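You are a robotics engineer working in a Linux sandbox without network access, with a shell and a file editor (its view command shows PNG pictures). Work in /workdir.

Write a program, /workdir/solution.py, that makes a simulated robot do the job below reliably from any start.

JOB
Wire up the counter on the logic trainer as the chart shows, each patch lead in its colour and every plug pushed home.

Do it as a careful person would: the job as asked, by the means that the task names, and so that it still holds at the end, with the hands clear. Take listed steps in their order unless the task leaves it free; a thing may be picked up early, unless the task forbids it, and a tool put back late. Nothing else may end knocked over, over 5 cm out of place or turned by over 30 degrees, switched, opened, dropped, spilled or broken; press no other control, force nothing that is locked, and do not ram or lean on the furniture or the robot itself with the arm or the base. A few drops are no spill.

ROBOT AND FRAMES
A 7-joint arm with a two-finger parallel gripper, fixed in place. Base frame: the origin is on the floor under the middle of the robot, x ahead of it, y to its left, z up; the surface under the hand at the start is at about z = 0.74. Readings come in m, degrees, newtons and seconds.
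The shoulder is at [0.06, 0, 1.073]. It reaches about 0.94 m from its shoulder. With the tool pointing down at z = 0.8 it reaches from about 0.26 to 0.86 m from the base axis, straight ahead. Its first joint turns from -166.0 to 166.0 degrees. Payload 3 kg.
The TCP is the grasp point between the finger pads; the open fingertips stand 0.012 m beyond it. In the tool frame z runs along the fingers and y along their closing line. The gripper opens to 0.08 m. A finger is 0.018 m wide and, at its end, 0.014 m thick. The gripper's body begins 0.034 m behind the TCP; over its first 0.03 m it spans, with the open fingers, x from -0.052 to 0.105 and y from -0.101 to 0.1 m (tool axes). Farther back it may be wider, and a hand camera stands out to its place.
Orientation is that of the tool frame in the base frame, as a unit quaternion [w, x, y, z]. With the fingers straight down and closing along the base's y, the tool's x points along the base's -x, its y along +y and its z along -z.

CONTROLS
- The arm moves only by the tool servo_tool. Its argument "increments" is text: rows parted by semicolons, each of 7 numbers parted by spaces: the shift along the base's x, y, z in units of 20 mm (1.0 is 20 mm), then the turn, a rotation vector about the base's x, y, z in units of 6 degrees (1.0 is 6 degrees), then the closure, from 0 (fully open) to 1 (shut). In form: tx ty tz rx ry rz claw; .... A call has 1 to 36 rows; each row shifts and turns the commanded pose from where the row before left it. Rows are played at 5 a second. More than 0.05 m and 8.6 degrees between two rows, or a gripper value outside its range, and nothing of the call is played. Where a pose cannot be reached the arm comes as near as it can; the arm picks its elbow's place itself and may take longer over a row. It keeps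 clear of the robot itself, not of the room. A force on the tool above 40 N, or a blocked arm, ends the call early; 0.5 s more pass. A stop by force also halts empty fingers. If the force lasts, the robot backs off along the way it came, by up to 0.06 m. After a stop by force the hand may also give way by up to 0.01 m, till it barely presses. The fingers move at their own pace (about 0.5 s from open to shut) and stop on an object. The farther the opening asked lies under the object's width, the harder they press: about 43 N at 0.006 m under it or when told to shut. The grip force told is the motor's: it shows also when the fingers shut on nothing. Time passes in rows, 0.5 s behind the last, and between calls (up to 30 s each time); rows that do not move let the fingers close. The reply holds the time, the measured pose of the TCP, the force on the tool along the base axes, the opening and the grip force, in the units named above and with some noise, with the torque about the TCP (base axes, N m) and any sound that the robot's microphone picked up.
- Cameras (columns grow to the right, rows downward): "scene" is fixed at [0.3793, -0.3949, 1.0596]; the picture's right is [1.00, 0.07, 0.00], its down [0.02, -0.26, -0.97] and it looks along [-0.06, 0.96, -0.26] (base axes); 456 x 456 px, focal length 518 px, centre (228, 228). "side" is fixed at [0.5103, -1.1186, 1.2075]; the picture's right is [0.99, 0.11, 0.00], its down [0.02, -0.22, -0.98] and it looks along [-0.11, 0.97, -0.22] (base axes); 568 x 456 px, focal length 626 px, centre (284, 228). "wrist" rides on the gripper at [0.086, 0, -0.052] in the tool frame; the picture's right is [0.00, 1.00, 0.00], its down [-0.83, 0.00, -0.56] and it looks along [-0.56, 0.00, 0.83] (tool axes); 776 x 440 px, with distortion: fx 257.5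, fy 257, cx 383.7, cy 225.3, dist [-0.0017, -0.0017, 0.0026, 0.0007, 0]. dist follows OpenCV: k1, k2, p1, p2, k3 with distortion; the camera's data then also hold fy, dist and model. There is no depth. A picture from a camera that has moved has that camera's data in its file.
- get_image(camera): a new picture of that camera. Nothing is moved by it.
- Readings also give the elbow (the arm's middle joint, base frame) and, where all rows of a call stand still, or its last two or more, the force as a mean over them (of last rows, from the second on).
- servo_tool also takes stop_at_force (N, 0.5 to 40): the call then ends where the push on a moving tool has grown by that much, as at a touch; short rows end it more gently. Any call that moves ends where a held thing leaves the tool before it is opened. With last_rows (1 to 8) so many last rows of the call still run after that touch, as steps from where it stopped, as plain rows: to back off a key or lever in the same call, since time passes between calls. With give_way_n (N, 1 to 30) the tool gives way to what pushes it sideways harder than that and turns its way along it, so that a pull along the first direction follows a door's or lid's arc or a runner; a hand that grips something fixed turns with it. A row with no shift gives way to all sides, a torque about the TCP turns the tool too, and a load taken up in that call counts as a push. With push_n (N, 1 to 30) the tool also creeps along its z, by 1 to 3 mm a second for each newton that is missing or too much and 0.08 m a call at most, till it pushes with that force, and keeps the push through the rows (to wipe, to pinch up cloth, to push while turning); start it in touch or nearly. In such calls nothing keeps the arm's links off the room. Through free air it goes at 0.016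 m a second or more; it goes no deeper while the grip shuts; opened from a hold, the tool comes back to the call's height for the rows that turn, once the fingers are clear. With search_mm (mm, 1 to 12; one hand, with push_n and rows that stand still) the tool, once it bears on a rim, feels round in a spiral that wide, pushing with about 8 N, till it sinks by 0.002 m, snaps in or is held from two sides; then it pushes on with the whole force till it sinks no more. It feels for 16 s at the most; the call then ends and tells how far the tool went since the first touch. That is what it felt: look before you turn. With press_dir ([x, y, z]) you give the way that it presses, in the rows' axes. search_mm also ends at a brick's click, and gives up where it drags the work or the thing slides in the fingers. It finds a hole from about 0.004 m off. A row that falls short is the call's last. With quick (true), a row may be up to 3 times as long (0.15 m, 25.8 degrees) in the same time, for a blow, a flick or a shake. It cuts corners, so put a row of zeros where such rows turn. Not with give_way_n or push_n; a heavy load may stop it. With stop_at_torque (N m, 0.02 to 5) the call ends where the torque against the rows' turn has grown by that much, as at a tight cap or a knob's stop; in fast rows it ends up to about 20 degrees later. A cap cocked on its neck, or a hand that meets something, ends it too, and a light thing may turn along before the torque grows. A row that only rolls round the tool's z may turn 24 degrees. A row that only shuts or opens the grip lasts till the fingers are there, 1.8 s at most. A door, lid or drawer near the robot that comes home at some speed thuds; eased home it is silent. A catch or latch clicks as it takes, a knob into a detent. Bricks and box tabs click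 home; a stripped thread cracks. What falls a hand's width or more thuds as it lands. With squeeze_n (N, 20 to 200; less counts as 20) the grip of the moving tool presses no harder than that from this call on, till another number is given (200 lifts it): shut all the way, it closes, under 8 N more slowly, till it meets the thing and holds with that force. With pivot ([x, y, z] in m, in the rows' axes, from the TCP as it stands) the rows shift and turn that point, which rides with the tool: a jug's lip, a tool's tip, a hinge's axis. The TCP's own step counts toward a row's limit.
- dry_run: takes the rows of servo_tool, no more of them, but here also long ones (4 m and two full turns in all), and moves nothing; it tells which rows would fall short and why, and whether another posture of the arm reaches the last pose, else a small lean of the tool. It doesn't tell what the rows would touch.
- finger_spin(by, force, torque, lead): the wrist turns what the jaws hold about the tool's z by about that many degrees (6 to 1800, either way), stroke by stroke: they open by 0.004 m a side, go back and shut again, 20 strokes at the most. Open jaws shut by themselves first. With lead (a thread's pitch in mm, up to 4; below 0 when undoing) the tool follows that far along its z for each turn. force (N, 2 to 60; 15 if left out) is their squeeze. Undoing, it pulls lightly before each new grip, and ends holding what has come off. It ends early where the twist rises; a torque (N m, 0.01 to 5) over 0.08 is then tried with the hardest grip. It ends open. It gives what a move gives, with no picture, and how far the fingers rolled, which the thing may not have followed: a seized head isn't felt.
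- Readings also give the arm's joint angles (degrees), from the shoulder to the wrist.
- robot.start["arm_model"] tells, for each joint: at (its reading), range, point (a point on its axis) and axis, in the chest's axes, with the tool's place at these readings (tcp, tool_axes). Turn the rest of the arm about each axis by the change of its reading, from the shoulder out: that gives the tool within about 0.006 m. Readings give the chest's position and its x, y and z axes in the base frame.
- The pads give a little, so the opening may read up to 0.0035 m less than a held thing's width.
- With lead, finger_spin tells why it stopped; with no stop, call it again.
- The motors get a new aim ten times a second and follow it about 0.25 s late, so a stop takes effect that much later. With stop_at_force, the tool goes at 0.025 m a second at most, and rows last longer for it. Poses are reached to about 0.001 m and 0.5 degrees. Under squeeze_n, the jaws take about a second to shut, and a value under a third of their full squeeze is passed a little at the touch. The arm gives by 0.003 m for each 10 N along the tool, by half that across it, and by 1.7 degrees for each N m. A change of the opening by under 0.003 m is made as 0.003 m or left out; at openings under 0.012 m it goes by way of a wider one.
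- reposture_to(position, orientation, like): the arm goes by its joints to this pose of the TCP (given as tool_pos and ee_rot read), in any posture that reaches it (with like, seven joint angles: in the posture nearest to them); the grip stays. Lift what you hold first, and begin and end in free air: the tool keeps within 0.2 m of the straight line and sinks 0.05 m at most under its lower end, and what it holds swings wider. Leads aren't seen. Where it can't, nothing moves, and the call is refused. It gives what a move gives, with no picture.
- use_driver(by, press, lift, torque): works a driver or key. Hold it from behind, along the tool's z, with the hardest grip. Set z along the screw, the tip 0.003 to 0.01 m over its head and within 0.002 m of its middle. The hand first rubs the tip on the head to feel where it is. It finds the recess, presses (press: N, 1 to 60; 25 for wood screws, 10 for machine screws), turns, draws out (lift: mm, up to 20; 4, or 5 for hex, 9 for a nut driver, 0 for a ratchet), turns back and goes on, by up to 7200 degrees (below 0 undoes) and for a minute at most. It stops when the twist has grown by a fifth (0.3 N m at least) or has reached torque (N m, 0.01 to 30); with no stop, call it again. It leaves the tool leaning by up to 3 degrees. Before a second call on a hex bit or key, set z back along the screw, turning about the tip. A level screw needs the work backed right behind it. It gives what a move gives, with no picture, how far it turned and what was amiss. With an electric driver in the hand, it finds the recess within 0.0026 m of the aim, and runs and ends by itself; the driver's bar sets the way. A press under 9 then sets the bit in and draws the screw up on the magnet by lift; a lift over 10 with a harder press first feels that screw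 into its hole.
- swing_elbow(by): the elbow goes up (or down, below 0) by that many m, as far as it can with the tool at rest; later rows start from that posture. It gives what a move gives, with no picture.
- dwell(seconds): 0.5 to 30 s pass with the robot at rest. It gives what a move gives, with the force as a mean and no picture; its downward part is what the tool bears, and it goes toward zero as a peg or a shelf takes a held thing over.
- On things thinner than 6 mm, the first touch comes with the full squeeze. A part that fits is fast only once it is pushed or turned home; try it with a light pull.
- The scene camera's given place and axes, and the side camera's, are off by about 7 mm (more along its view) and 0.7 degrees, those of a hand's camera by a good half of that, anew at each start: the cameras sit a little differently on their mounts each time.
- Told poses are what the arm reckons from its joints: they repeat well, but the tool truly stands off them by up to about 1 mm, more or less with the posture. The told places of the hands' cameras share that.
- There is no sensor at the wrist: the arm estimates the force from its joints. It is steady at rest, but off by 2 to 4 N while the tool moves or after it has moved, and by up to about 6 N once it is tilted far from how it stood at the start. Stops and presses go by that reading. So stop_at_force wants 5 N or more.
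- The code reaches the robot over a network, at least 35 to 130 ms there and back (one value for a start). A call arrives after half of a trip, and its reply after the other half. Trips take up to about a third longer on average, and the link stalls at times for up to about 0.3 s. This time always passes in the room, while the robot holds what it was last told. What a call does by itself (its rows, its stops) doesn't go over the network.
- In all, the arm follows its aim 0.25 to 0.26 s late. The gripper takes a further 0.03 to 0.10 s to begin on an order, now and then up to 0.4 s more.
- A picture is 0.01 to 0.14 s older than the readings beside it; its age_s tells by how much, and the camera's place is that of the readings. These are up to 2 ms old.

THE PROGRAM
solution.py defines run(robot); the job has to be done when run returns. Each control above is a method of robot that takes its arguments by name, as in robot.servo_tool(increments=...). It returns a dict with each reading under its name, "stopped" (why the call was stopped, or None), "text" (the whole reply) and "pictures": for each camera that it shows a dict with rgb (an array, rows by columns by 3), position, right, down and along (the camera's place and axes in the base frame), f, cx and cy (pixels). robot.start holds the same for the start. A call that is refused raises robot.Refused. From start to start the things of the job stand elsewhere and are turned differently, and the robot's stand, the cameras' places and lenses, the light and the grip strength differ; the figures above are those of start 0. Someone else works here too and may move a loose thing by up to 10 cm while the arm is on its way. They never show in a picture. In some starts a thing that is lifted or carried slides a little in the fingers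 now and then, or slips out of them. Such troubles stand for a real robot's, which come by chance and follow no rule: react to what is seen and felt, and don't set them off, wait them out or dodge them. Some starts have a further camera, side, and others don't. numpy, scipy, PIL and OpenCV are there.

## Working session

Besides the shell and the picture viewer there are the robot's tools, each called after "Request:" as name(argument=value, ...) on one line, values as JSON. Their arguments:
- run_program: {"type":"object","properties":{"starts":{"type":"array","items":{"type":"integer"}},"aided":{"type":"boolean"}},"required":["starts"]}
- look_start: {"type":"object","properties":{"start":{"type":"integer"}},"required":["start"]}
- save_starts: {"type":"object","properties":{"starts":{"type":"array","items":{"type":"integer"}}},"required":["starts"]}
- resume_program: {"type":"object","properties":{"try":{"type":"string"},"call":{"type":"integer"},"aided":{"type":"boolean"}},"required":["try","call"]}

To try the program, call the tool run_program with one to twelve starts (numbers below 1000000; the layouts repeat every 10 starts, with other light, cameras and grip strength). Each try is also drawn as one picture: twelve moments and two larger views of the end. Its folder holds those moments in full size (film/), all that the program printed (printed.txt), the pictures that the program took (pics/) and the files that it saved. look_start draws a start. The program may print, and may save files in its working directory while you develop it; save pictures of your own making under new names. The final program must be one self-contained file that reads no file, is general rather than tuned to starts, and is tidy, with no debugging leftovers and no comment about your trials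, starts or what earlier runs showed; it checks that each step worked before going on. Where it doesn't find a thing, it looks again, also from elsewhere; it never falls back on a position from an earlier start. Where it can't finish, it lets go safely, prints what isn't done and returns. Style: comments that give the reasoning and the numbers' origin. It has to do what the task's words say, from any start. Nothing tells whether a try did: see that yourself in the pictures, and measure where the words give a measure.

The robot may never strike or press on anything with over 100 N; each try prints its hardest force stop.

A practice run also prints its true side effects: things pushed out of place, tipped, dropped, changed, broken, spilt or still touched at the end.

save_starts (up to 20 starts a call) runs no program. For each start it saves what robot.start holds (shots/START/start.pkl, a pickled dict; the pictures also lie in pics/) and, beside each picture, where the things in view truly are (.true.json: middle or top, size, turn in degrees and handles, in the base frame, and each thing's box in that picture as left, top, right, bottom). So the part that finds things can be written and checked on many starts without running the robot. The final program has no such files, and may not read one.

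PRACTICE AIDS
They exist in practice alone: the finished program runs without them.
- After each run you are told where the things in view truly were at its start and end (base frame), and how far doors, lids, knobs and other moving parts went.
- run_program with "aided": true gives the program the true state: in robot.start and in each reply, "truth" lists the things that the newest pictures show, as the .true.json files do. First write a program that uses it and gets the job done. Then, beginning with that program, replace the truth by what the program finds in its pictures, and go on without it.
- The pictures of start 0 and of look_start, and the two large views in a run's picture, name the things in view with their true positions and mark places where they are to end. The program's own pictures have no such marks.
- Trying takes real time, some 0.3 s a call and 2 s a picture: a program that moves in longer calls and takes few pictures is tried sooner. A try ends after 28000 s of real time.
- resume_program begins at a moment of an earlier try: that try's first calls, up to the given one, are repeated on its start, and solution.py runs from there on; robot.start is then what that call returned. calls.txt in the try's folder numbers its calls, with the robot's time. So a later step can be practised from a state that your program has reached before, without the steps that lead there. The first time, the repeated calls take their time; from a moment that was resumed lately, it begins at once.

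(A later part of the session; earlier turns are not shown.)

Request:
run_program(starts=[55,56,57,58,59,60,61,62], aided=true)

```text
start 55: the program ran to its end; ended at 1206 s after 641 calls; force stops 0; side effects: none; picture: runs/021_start55/film.png
truly, at the start (base frame, m): white patch lead middle [0.397, 0.318, 0.742]; white patch plug middle [0.304, 0.319, 0.746], turned -80.0 degrees; white patch plug middle [0.31, 0.284, 0.746], turned -80.0 degrees; black patch lead middle [0.175, 0.787, 0.749]; black patch plug middle [0.097, 0.771, 0.746], turned -34.0 degrees; black patch plug middle [0.127, 0.75, 0.746], turned -34.0 degrees; red patch lead middle [0.098, 0.724, 0.743]; red patch plug middle [0.019, 0.675, 0.746], turned -46.0 degrees; red patch plug middle [0.044, 0.648, 0.746], turned -46.0 degrees; yellow patch lead middle [0.493, 0.492, 0.742]; yellow patch plug middle [0.4, 0.498, 0.746], turned -83.0 degrees; yellow patch plug middle [0.404, 0.463, 0.746], turned -83.0 degrees; green patch lead middle [0.061, 0.611, 0.742]; green patch plug middle [0.071, 0.519, 0.746], turned 17.0 degrees; green patch plug middle [0.105, 0.53, 0.746], turned 17.0 degrees; blue patch lead middle [0.28, 0.319, 0.742]
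truly, at the end (base frame, m): white patch lead middle [0.216, 0.714, 0.804]; white patch plug middle [0.197, 0.719, 0.785], turned -124.0 degrees; white patch plug middle [0.235, 0.681, 0.785], turned -169.0 degrees; black patch lead middle [0.175, 0.658, 0.849]; black patch plug middle [0.126, 0.649, 0.785], turned -97.0 degrees; black patch plug middle [0.19, 0.636, 0.785], turned 27.0 degrees; red patch lead middle [0.248, 0.564, 0.821]; red patch plug middle [0.266, 0.65, 0.785], turned 35.0 degrees; red patch plug middle [0.289, 0.485, 0.785], turned 30.0 degrees; yellow patch lead middle [0.298, 0.573, 0.823]; yellow patch plug middle [0.269, 0.506, 0.785], turned -30.0 degrees; yellow patch plug middle [0.243, 0.627, 0.785], turned 32.0 degrees; green patch lead middle [0.269, 0.58, 0.806]; green patch plug middle [0.219, 0.603, 0.785], turned -98.0 degrees; green patch plug middle [0.248, 0.526, 0.785], turned 78.0 degrees; blue patch lead middle [0.234, 0.562, 0.837]
white lead: something lies under the fingers
white lead: something lies under the fingers

start 56: the program ran to its end; ended at 2339 s after 1331 calls; force stops 1, the hardest at 40 N; side effects: none; picture: runs/021_start56/film.png
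truly, at the start (base frame, m): white patch lead middle [0.645, 0.312, 0.742]; white patch plug middle [0.555, 0.29, 0.746], turned -65.0 degrees; white patch plug middle [0.57, 0.257, 0.746], turned -65.0 degrees; black patch lead middle [0.317, 0.753, 0.744]; black patch plug middle [0.245, 0.694, 0.746], turned -40.0 degrees; black patch plug middle [0.273, 0.671, 0.746], turned -40.0 degrees; red patch lead middle [0.246, 0.73, 0.742]; red patch plug middle [0.155, 0.709, 0.746], turned -66.0 degrees; red patch plug middle [0.169, 0.676, 0.746], turned -66.0 degrees; yellow patch lead middle [0.599, 0.437, 0.742]; yellow patch plug middle [0.514, 0.398, 0.746], turned -54.0 degrees; yellow patch plug middle [0.535, 0.369, 0.746], turned -54.0 degrees; green patch lead middle [0.145, 0.581, 0.742]; green patch plug middle [0.212, 0.517, 0.746], turned 57.0 degrees; green patch plug middle [0.231, 0.547, 0.746], turned 57.0 degrees; blue patch lead middle [0.31, 0.356, 0.742]
truly, at the end (base frame, m): white patch lead middle [0.422, 0.66, 0.858]; white patch plug middle [0.376, 0.664, 0.785], turned -104.0 degrees; white patch plug middle [0.41, 0.622, 0.785], turned 77.0 degrees; black patch lead middle [0.349, 0.624, 0.806]; black patch plug middle [0.298, 0.601, 0.785], turned -126.0 degrees; black patch plug middle [0.36, 0.582, 0.785], turned -91.0 degrees; red patch lead middle [0.478, 0.504, 0.826]; red patch plug middle [0.442, 0.421, 0.785], turned -35.0 degrees; red patch plug middle [0.437, 0.587, 0.785], turned 29.0 degrees; yellow patch lead middle [0.351, 0.732, 0.752]; yellow patch plug middle [0.395, 0.678, 0.78], turned -34.0 degrees; yellow patch plug middle [0.36, 0.708, 0.746], turned -37.0 degrees; green patch lead middle [0.43, 0.518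, 0.81]; green patch plug middle [0.386, 0.546, 0.785], turned -104.0 degrees; green patch plug middle [0.406, 0.466, 0.785], turned 84.0 degrees; blue patch lead middle [0.41, 0.533, 0.829]
e plug lies too near to something
yellow lead: the plug is not as it seemed
yellow lead: the plug is not as it seemed
yellow lead: no free stretch of its cord is seen
yellow lead: the plug is not as it seemed
yellow lead: the plug is not as it seemed
yellow lead: no free stretch of its cord is seen
yellow lead: the plug is not as it seemed
yellow lead: the plug is not as it seemed
yellow lead: no free stretch of its cord is seen
yellow lead: the plug is not as it seemed
yellow lead: the plug is not as it seemed
yellow lead: no free stretch of its cord is seen
yellow lead: the plug is not as it seemed
yellow lead: the plug is not as it seemed
yellow lead: no free stretch of its cord is seen
yellow lead: the plug is not as it seemed
yellow lead: the plug is not as it seemed
yellow lead: no free stretch of its cord is seen
yellow lead: the plug is not as it seemed
yellow lead: the plug is not as it seemed
yellow lead: no free stretch of its cord is seen
black plug for CLEAR: the plug did not meet the wall
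yellow lead: the plug lies too near to something
yellow lead: the plug lies too near to something
yellow lead: no free stretch of its cord is seen
yellow lead: the plug lies too near to something
yellow lead: the plug is not as it seemed
yellow lead: no free stretch of its cord is seen
yellow lead: the plug lies too near to something
yellow lead: the plug lies too near to something
yellow lead: no free stretch of its cord is seen
yellow lead: the plug is not as it seemed
yellow lead: the plug lies too near to something
yellow lead: no free stretch of its cord is seen
yellow lead: the plug lies too near to something
yellow lead: the plug lies too near to something
yellow lead: no free stretch of its cord is seen
yellow lead: the plug lies too near to something
yellow lead: the plug is not as it seemed
yellow lead: no free stretch of its cord is seen
yellow lead: the plug lies too near to something
yellow lead: the plug lies too near to something
yellow lead: no free stretch of its cord is seen
yellow lead: the plug lies too near to something
yellow lead: the plug lies too near to something
yellow lead: no free stretch of its cord is seen
yellow lead: the plug is not as it seemed
yellow lead: the plug lies too near to something
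yellow lead: no free stretch of its cord is seen
yellow lead: the plug lies too near to something
yellow lead: the plug lies too near to something
yellow lead: no free stretch of its cord is seen
Not done: the yellow lead from Q2 to 2.

start 57: the program ran to its end; ended at 1364 s after 701 calls; force stops 0; side effects: none; picture: runs/021_start57/film.png
truly, at the start (base frame, m): white patch lead middle [0.537, 0.262, 0.742]; white patch plug middle [0.445, 0.253, 0.746], turned -73.0 degrees; white patch plug middle [0.455, 0.219, 0.746], turned -73.0 degrees; black patch lead middle [0.124, 0.663, 0.742]; black patch plug middle [0.085, 0.578, 0.746], turned -14.0 degrees; black patch plug middle [0.12, 0.57, 0.746], turned -14.0 degrees; red patch lead middle [0.207, 0.811, 0.742]; red patch plug middle [0.117, 0.786, 0.746], turned -64.0 degrees; red patch plug middle [0.133, 0.754, 0.746], turned -64.0 degrees; yellow patch lead middle [0.461, 0.337, 0.742]; yellow patch plug middle [0.377, 0.298, 0.746], turned -54.0 degrees; yellow patch plug middle [0.398, 0.269, 0.746], turned -54.0 degrees; green patch lead middle [0.08, 0.495, 0.742]; green patch plug middle [0.161, 0.449, 0.746], turned 71.0 degrees; green patch plug middle [0.172, 0.483, 0.746], turned 71.0 degrees; blue patch lead middle [0.344, 0.306, 0.742]
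truly, at the end (base frame, m): white patch lead middle [0.314, 0.582, 0.855]; white patch plug middle [0.278, 0.622, 0.785], turned -99.0 degrees; white patch plug middle [0.318, 0.586, 0.785], turned 34.0 degrees; black patch lead middle [0.215, 0.566, 0.808]; black patch plug middle [0.275, 0.538, 0.785], turned 7.0 degrees; black patch plug middle [0.211, 0.548, 0.785], turned -27.0 degrees; red patch lead middle [0.393, 0.479, 0.854]; red patch plug middle [0.382, 0.393, 0.785], turned -24.0 degrees; red patch plug middle [0.351, 0.556, 0.785], turned 84.0 degrees; yellow patch lead middle [0.304, 0.46, 0.826]; yellow patch plug middle [0.329, 0.532, 0.785], turned 42.0 degrees; yellow patch plug middle [0.361, 0.412, 0.785], turned 14.0 degrees; green patch lead middle [0.311, 0.48, 0.795]; green patch plug middle [0.339, 0.432, 0.785], turned 78.0 degrees; green patch plug middle [0.307, 0.507, 0.788], turned -38.0 degrees; blue patch lead middle [0.346, 0.488, 0.828]
blue lead: no loose plug is found
blue lead: no loose plug is found

start 58: the program ran to its end; ended at 9873 s after 4386 calls; force stops 2, the hardest at 45 N; side effects: none; picture: runs/021_start58/film.png
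truly, at the start (base frame, m): white patch lead middle [0.477, 0.359, 0.743]; white patch plug middle [0.405, 0.3, 0.746], turned -39.0 degrees; white patch plug middle [0.434, 0.277, 0.746], turned -39.0 degrees; black patch lead middle [0.199, 0.757, 0.742]; black patch plug middle [0.129, 0.706, 0.746], turned -36.0 degrees; black patch plug middle [0.158, 0.685, 0.746], turned -36.0 degrees; red patch lead middle [0.112, 0.702, 0.742]; red patch plug middle [0.065, 0.635, 0.746], turned -45.0 degrees; red patch plug middle [0.09, 0.61, 0.746], turned -45.0 degrees; yellow patch lead middle [0.497, 0.496, 0.742]; yellow patch plug middle [0.436, 0.424, 0.746], turned -21.0 degrees; yellow patch plug middle [0.469, 0.411, 0.746], turned -21.0 degrees; green patch lead middle [0.025, 0.541, 0.742]; green patch plug middle [0.112, 0.507, 0.746], turned 80.0 degrees; green patch plug middle [0.118, 0.543, 0.746], turned 80.0 degrees; blue patch lead middle [0.366, 0.324, 0.742]
truly, at the end (base frame, m): white patch lead middle [0.476, 0.36, 0.743]; white patch plug middle [0.405, 0.299, 0.746], turned -38.0 degrees; white patch plug middle [0.434, 0.277, 0.746], turned -39.0 degrees; black patch lead middle [0.272, 0.691, 0.751]; black patch plug middle [0.205, 0.746, 0.746], turned -132.0 degrees; black patch plug middle [0.248, 0.704, 0.746], turned -50.0 degrees; red patch lead middle [0.311, 0.696, 0.759]; red patch plug middle [0.242, 0.713, 0.758], turned 112.0 degrees; red patch plug middle [0.238, 0.745, 0.746], turned -101.0 degrees; yellow patch lead middle [0.119, 0.511, 0.806]; yellow patch plug middle [0.082, 0.448, 0.785], turned -102.0 degrees; yellow patch plug middle [0.181, 0.521, 0.785], turned -164.0 degrees; green patch lead middle [0.123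, 0.539, 0.795]; green patch plug middle [0.092, 0.475, 0.785], turned 10.0 degrees; green patch plug middle [0.15, 0.533, 0.786], turned -106.0 degrees; blue patch lead middle [0.118, 0.551, 0.817]
found
white lead: no loose plug is found
white lead: no loose plug is found
white lead: the lead is not found
white lead: no loose plug is found
white lead: no loose plug is found
white lead: the lead is not found
white lead: no loose plug is found
white lead: no loose plug is found
white lead: the lead is not found
white lead: no loose plug is found
white lead: no loose plug is found
white lead: the lead is not found
white lead: no loose plug is found
white lead: no loose plug is found
white lead: the lead is not found
white lead: no loose plug is found
white lead: no loose plug is found
white lead: the lead is not found
white lead: no loose plug is found
white lead: no loose plug is found
white lead: the lead is not found
white lead: no loose plug is found
white lead: no loose plug is found
white lead: the lead is not found
white lead: no loose plug is found
white lead: no loose plug is found
white lead: the lead is not found
black lead: the plug lies too near to something
black lead: the plug lies too near to something
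black lead: no free stretch of its cord is seen
black lead: the plug lies too near to something
black lead: the plug lies too near to something
black lead: no free stretch of its cord is seen
black lead: the plug lies too near to something
black lead: the plug lies too near to something
black lead: something lies under the fingers
black lead: the plug lies too near to something
black lead: the plug lies too near to something
black lead: no free stretch of its cord is seen
black lead: the plug lies too near to something
black lead: the plug lies too near to something
black lead: no free stretch of its cord is seen
black lead: the plug lies too near to something
black lead: the plug lies too near to something
black lead: something lies under the fingers
black lead: the plug lies too near to something
black lead: the plug lies too near to something
black lead: no free stretch of its cord is seen
black lead: the plug lies too near to something
black lead: the plug lies too near to something
black lead: no free stretch of its cord is seen
black lead: the plug lies too near to something
black lead: the plug lies too near to something
black lead: no free stretch of its cord is seen
black lead: the plug lies too near to something
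black lead: the plug lies too near to something
black lead: no free stretch of its cord is seen
Not done: the red lead from Q1 to 1.
Not done: the white lead from CLK to SLOW.
Not done: the black lead from CLEAR to OUT.

start 59: the program ran to its end; ended at 1199 s after 639 calls; force stops 0; side effects: none; picture: runs/021_start59/film.png
truly, at the start (base frame, m): white patch lead middle [0.623, 0.265, 0.742]; white patch plug middle [0.53, 0.259, 0.746], turned -75.0 degrees; white patch plug middle [0.54, 0.224, 0.746], turned -75.0 degrees; black patch lead middle [0.271, 0.713, 0.742]; black patch plug middle [0.203, 0.649, 0.746], turned -36.0 degrees; black patch plug middle [0.232, 0.628, 0.746], turned -36.0 degrees; red patch lead middle [0.15, 0.656, 0.742]; red patch plug middle [0.059, 0.634, 0.746], turned -65.0 degrees; red patch plug middle [0.075, 0.601, 0.746], turned -65.0 degrees; yellow patch lead middle [0.573, 0.425, 0.742]; yellow patch plug middle [0.506, 0.371, 0.746], turned -31.0 degrees; yellow patch plug middle [0.537, 0.353, 0.746], turned -31.0 degrees; green patch lead middle [0.136, 0.491, 0.742]; green patch plug middle [0.213, 0.44, 0.746], turned 68.0 degrees; green patch plug middle [0.227, 0.473, 0.746], turned 68.0 degrees; blue patch lead middle [0.358, 0.301, 0.742]
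truly, at the end (base frame, m): white patch lead middle [0.367, 0.579, 0.849]; white patch plug middle [0.339, 0.628, 0.785], turned -108.0 degrees; white patch plug middle [0.374, 0.587, 0.786], turned 27.0 degrees; black patch lead middle [0.301, 0.583, 0.858]; black patch plug middle [0.262, 0.564, 0.785], turned -102.0 degrees; black patch plug middle [0.325, 0.546, 0.785], turned 21.0 degrees; red patch lead middle [0.402, 0.478, 0.818]; red patch plug middle [0.41, 0.387, 0.785], turned 15.0 degrees; red patch plug middle [0.402, 0.553, 0.785], turned 117.0 degrees; yellow patch lead middle [0.359, 0.493, 0.82]; yellow patch plug middle [0.392, 0.409, 0.785], turned -9.0 degrees; yellow patch plug middle [0.377, 0.532, 0.785], turned 33.0 degrees; green patch lead middle [0.397, 0.483, 0.809]; green patch plug middle [0.351, 0.511, 0.785], turned -106.0 degrees; green patch plug middle [0.373, 0.431, 0.785], turned 68.0 degrees; blue patch lead middle [0.38, 0.493, 0.825]
red lead: the plug lies too near to something
red lead: the plug lies too near to something
white lead: the plug is not as it seemed

start 60: the program ran to its end; ended at 1118 s after 603 calls; force stops 1, the hardest at 40 N; side effects: none; picture: runs/021_start60/film.png
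truly, at the start (base frame, m): white patch lead middle [0.444, 0.257, 0.742]; white patch plug middle [0.381, 0.189, 0.746], turned -32.0 degrees; white patch plug middle [0.411, 0.17, 0.746], turned -32.0 degrees; black patch lead middle [0.271, 0.685, 0.742]; black patch plug middle [0.204, 0.625, 0.746], turned -28.0 degrees; black patch plug middle [0.236, 0.608, 0.746], turned -28.0 degrees; red patch lead middle [0.179, 0.688, 0.742]; red patch plug middle [0.089, 0.666, 0.746], turned -65.0 degrees; red patch plug middle [0.104, 0.633, 0.746], turned -65.0 degrees; yellow patch lead middle [0.562, 0.406, 0.742]; yellow patch plug middle [0.486, 0.353, 0.746], turned -45.0 degrees; yellow patch plug middle [0.512, 0.328, 0.746], turned -45.0 degrees; green patch lead middle [0.083, 0.481, 0.742]; green patch plug middle [0.16, 0.429, 0.746], turned 67.0 degrees; green patch plug middle [0.174, 0.462, 0.746], turned 67.0 degrees; blue patch lead middle [0.331, 0.258, 0.742]
truly, at the end (base frame, m): white patch lead middle [0.292, 0.574, 0.809]; white patch plug middle [0.35, 0.542, 0.785], turned 56.0 degrees; white patch plug middle [0.312, 0.58, 0.785], turned -36.0 degrees; black patch lead middle [0.286, 0.531, 0.847]; black patch plug middle [0.241, 0.509, 0.785], turned -30.0 degrees; black patch plug middle [0.304, 0.497, 0.785], turned 49.0 degrees; red patch lead middle [0.43, 0.429, 0.826]; red patch plug middle [0.403, 0.345, 0.785], turned -25.0 degrees; red patch plug middle [0.381, 0.51, 0.785], turned 35.0 degrees; yellow patch lead middle [0.41, 0.439, 0.834]; yellow patch plug middle [0.383, 0.366, 0.785], turned -37.0 degrees; yellow patch plug middle [0.357, 0.487, 0.785], turned 54.0 degrees; green patch lead middle [0.332, 0.438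, 0.794]; green patch plug middle [0.362, 0.387, 0.785], turned 79.0 degrees; green patch plug middle [0.334, 0.464, 0.785], turned -37.0 degrees; blue patch lead middle [0.359, 0.452, 0.81]

start 61: the program ran to its end; ended at 1058 s after 575 calls; force stops 1, the hardest at 40 N; side effects: none; picture: runs/021_start61/film.png
truly, at the start (base frame, m): white patch lead middle [0.509, 0.35, 0.742]; white patch plug middle [0.418, 0.332, 0.746], turned -68.0 degrees; white patch plug middle [0.431, 0.298, 0.746], turned -68.0 degrees; black patch lead middle [0.266, 0.75, 0.742]; black patch plug middle [0.174, 0.748, 0.746], turned -77.0 degrees; black patch plug middle [0.181, 0.713, 0.746], turned -78.0 degrees; red patch lead middle [0.163, 0.77, 0.742]; red patch plug middle [0.071, 0.759, 0.746], turned -74.0 degrees; red patch plug middle [0.081, 0.724, 0.746], turned -74.0 degrees; yellow patch lead middle [0.557, 0.477, 0.742]; yellow patch plug middle [0.47, 0.445, 0.746], turned -59.0 degrees; yellow patch plug middle [0.488, 0.415, 0.746], turned -59.0 degrees; green patch lead middle [0.09, 0.648, 0.742]; green patch plug middle [0.133, 0.566, 0.746], turned 39.0 degrees; green patch plug middle [0.161, 0.589, 0.746], turned 39.0 degrees; blue patch lead middle [0.321, 0.392, 0.742]
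truly, at the end (base frame, m): white patch lead middle [0.32, 0.713, 0.865]; white patch plug middle [0.278, 0.714, 0.785], turned -101.0 degrees; white patch plug middle [0.316, 0.675, 0.785], turned 28.0 degrees; black patch lead middle [0.246, 0.673, 0.81]; black patch plug middle [0.207, 0.643, 0.785], turned -53.0 degrees; black patch plug middle [0.271, 0.63, 0.785], turned 72.0 degrees; red patch lead middle [0.323, 0.551, 0.807]; red patch plug middle [0.347, 0.644, 0.785], turned 42.0 degrees; red patch plug middle [0.37, 0.479, 0.785], turned 32.0 degrees; yellow patch lead middle [0.379, 0.567, 0.822]; yellow patch plug middle [0.35, 0.5, 0.785], turned -30.0 degrees; yellow patch plug middle [0.324, 0.621, 0.785], turned 33.0 degrees; green patch lead middle [0.346, 0.578, 0.801]; green patch plug middle [0.3, 0.598, 0.787], turned -98.0 degrees; green patch plug middle [0.329, 0.521, 0.785], turned 86.0 degrees; blue patch lead middle [0.274, 0.557, 0.798]

start 62: the program ran to its end; ended at 2862 s after 1491 calls; force stops 1, the hardest at 40 N; side effects: none; picture: runs/021_start62/film.png
truly, at the start (base frame, m): white patch lead middle [0.595, 0.304, 0.742]; white patch plug middle [0.528, 0.239, 0.746], turned -35.0 degrees; white patch plug middle [0.558, 0.219, 0.746], turned -35.0 degrees; black patch lead middle [0.258, 0.619, 0.743]; black patch plug middle [0.166, 0.605, 0.746], turned -70.0 degrees; black patch plug middle [0.178, 0.571, 0.746], turned -70.0 degrees; red patch lead middle [0.163, 0.761, 0.742]; red patch plug middle [0.091, 0.702, 0.746], turned -39.0 degrees; red patch plug middle [0.119, 0.679, 0.746], turned -39.0 degrees; yellow patch lead middle [0.623, 0.454, 0.742]; yellow patch plug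 middle [0.571, 0.413, 0.746], turned -48.0 degrees; yellow patch plug middle [0.596, 0.387, 0.746], turned -48.0 degrees; green patch lead middle [0.157, 0.456, 0.742]; green patch plug middle [0.223, 0.39, 0.746], turned 56.0 degrees; green patch plug middle [0.243, 0.42, 0.746], turned 56.0 degrees; blue patch lead middle [0.414, 0.306, 0.742]
truly, at the end (base frame, m): white patch lead middle [0.311, 0.594, 0.805]; white patch plug middle [0.349, 0.565, 0.785], turned 47.0 degrees; white patch plug middle [0.311, 0.604, 0.785], turned -34.0 degrees; black patch lead middle [0.311, 0.521, 0.804]; black patch plug middle [0.24, 0.535, 0.785], turned 175.0 degrees; black patch plug middle [0.303, 0.521, 0.785], turned 90.0 degrees; red patch lead middle [0.424, 0.454, 0.844]; red patch plug middle [0.399, 0.368, 0.785], turned -14.0 degrees; red patch plug middle [0.379, 0.534, 0.785], turned 57.0 degrees; yellow patch lead middle [0.351, 0.453, 0.82]; yellow patch plug middle [0.355, 0.511, 0.788], turned 30.0 degrees; yellow patch plug middle [0.379, 0.389, 0.785], turned -124.0 degrees; green patch lead middle [0.381, 0.466, 0.808]; green patch plug middle [0.331, 0.488, 0.785], turned -78.0 degrees; green patch plug middle [0.359, 0.41, 0.785], turned 86.0 degrees; blue patch lead middle [0.354, 0.48, 0.824]
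yellow plug for 2: it does not go home
yellow lead: the fingers missed the barrel
yellow lead: the plug lies too near to something
yellow lead: the plug lies too near to something
yellow lead: the plug lies too near to something
yellow lead: something lies under the fingers
yellow lead: the plug lies too near to something
yellow lead: the plug is not as it seemed
yellow lead: the plug is not as it seemed
yellow lead: no free stretch of its cord is seen
yellow lead: the plug is not as it seemed
yellow lead: the plug is not as it seemed
yellow lead: no free stretch of its cord is seen
yellow lead: the plug is not as it seemed
yellow lead: the plug is not as it seemed
yellow lead: the lead is not found
black lead: the plug lies too near to something
black lead: the plug lies too near to something
black lead: no loose plug is found
black lead: no loose plug is found
yellow lead: the plug lies too near to something
yellow lead: the plug lies too near to something
yellow lead: the plug lies too near to something
yellow lead: the plug lies too near to something
yellow plug for 2: it does not go home
```

```bash
cd /workdir; ls runs | tail -20; wc -l src/*.py; for s in 56 58; do echo "=== $s"; grep -E '^## (=====|TROUBLE|END|EMPTY|trainer|pinch|lost|swing|hooked|caught|unplug|pulled)' runs/021_start$s/log.txt | cut -c1-220 | head -90; done
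```

```text
018_start41
018_start42
018_start43
018_start44
018_start45
019_start42
020_start46
020_start47
020_start48
020_start49
020_start53
020_start54
021_start55
021_start56
021_start57
021_start58
021_start59
021_start60
021_start61
021_start62
  288 src/a_base.py
   36 src/b_cal.py
   35 src/c_see.py
  230 src/d_fit.py
  133 src/e_bench.py
  618 src/f_job.py
   37 src/x_dbg.py
 1377 total
=== 56
## ===== green 4 0
## ===== green Q4 1
## ===== blue 8 0
## ===== blue Q8 1
## ===== black aside 0
## ===== red Q1 0
## ===== red 1 1
## ===== yellow Q2 0
## ===== yellow 2 1
## swing 14.54
## swing 9.69
## TROUBLE yellow 2 it does not go home
## ===== yellow 2 2
## TROUBLE yellow the plug lies too near to something
## TROUBLE yellow the plug lies too near to something
## unplug pull Q2 0 [-13.0, 12.8, 28.6]
## pulled [0.2, -0.5, 17.4] [-1.0, -1.7, 0.6] pop
## ===== yellow Q2 3
## TROUBLE yellow the plug is not as it seemed
## TROUBLE yellow the plug is not as it seemed
## TROUBLE yellow no free stretch of its cord is seen
## ===== yellow Q2 4
## TROUBLE yellow the plug is not as it seemed
## TROUBLE yellow the plug is not as it seemed
## TROUBLE yellow no free stretch of its cord is seen
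## ===== yellow Q2 5
## TROUBLE yellow the plug is not as it seemed
## TROUBLE yellow the plug is not as it seemed
## TROUBLE yellow no free stretch of its cord is seen
## ===== yellow Q2 6
## TROUBLE yellow the plug is not as it seemed
## TROUBLE yellow the plug is not as it seemed
## TROUBLE yellow no free stretch of its cord is seen
## ===== yellow Q2 7
## TROUBLE yellow the plug is not as it seemed
## TROUBLE yellow the plug is not as it seemed
## TROUBLE yellow no free stretch of its cord is seen
## ===== yellow Q2 8
## TROUBLE yellow the plug is not as it seemed
## TROUBLE yellow the plug is not as it seemed
## TROUBLE yellow no free stretch of its cord is seen
## ===== yellow Q2 9
## TROUBLE yellow the plug is not as it seemed
## TROUBLE yellow the plug is not as it seemed
## TROUBLE yellow no free stretch of its cord is seen
## ===== white CLK 0
## ===== white SLOW 1
## swing 0.0
## ===== black CLEAR 0
## TROUBLE black CLEAR the plug did not meet the wall
## ===== black CLEAR 1
## ===== black OUT 2
## ===== yellow Q2 0
## TROUBLE yellow the plug lies too near to something
## TROUBLE yellow the plug lies too near to something
## TROUBLE yellow no free stretch of its cord is seen
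## ===== yellow Q2 1
## TROUBLE yellow the plug lies too near to something
## TROUBLE yellow the plug is not as it seemed
## TROUBLE yellow no free stretch of its cord is seen
## ===== yellow Q2 2
## TROUBLE yellow the plug lies too near to something
## TROUBLE yellow the plug lies too near to something
## TROUBLE yellow no free stretch of its cord is seen
## ===== yellow Q2 3
## TROUBLE yellow the plug is not as it seemed
## TROUBLE yellow the plug lies too near to something
## TROUBLE yellow no free stretch of its cord is seen
## ===== yellow Q2 4
## TROUBLE yellow the plug lies too near to something
## TROUBLE yellow the plug lies too near to something
## TROUBLE yellow no free stretch of its cord is seen
## ===== yellow Q2 5
## TROUBLE yellow the plug lies too near to something
## TROUBLE yellow the plug is not as it seemed
## TROUBLE yellow no free stretch of its cord is seen
## ===== yellow Q2 6
## TROUBLE yellow the plug lies too near to something
## TROUBLE yellow the plug lies too near to something
## TROUBLE yellow no free stretch of its cord is seen
## ===== yellow Q2 7
## TROUBLE yellow the plug lies too near to something
## TROUBLE yellow the plug lies too near to something
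## TROUBLE yellow no free stretch of its cord is seen
## ===== yellow Q2 8
## TROUBLE yellow the plug is not as it seemed
## TROUBLE yellow the plug lies too near to something
## TROUBLE yellow no free stretch of its cord is seen
## ===== yellow Q2 9
## TROUBLE yellow the plug lies too near to something
=== 58
## ===== green 4 0
## ===== green Q4 1
## ===== blue 8 0
## ===== blue Q8 1
## TROUBLE blue Q8 it does not go home
## ===== blue Q8 2
## lost 0.35
## lost 0.28
## lost 0.18
## lost 0.28
## TROUBLE blue Q8 the plug did not meet the wall
## ===== blue Q8 3
## lost 0.36
## lost 0.37
## lost 0.23
## lost 0.33
## TROUBLE blue something lies under the fingers
## lost 0.42
## lost 0.36
## lost 0.23
## lost 0.3
## TROUBLE blue something lies under the fingers
## lost 0.28
## unplug pull 8 45 [31.2, -53.9, 28.3]
## lost 0.16
## unplug pull 8 90 [31.5, -54.9, 27.6]
## lost 0.22
## unplug pull 8 0 [32.1, -55.0, 27.6]
## lost 0.18
## unplug pull 8 -45 [32.0, -54.7, 28.5]
## lost 0.33
## lost 0.28
## lost 0.25
## lost 0.34
## lost 0.3
## lost 0.27
## TROUBLE blue the lead is not found
## ===== blue Q8 4
## lost 0.33
## lost 0.3
## lost 0.26
## lost 0.31
## lost 0.3
## lost 0.27
## lost 0.33
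## lost 0.28
## lost 0.28
## lost 0.31
## lost 0.3
## lost 0.27
## TROUBLE blue no loose plug is found
## lost 0.33
## lost 0.28
## lost 0.26
## lost 0.31
## lost 0.28
## lost 0.27
## lost 0.33
## lost 0.28
## lost 0.26
## lost 0.31
## lost 0.28
## lost 0.27
## TROUBLE blue no loose plug is found
## lost 0.29
## unplug pull 8 45 [32.0, -55.1, 28.1]
## lost 0.24
## unplug pull 8 90 [31.0, -53.7, 27.9]
## lost 0.28
## unplug pull 8 0 [30.9, -54.4, 27.9]
## lost 0.2
## unplug pull 8 -45 [32.3, -54.3, 28.4]
## lost 0.33
## lost 0.28
## lost 0.26
## lost 0.34
## lost 0.28
## lost 0.26
## TROUBLE blue the lead is not found
## ===== blue Q8 5
## lost 0.33
## lost 0.28
## lost 0.25
## lost 0.31
## lost 0.3
## lost 0.27
## lost 0.33
## lost 0.28
## lost 0.26
## lost 0.31
```

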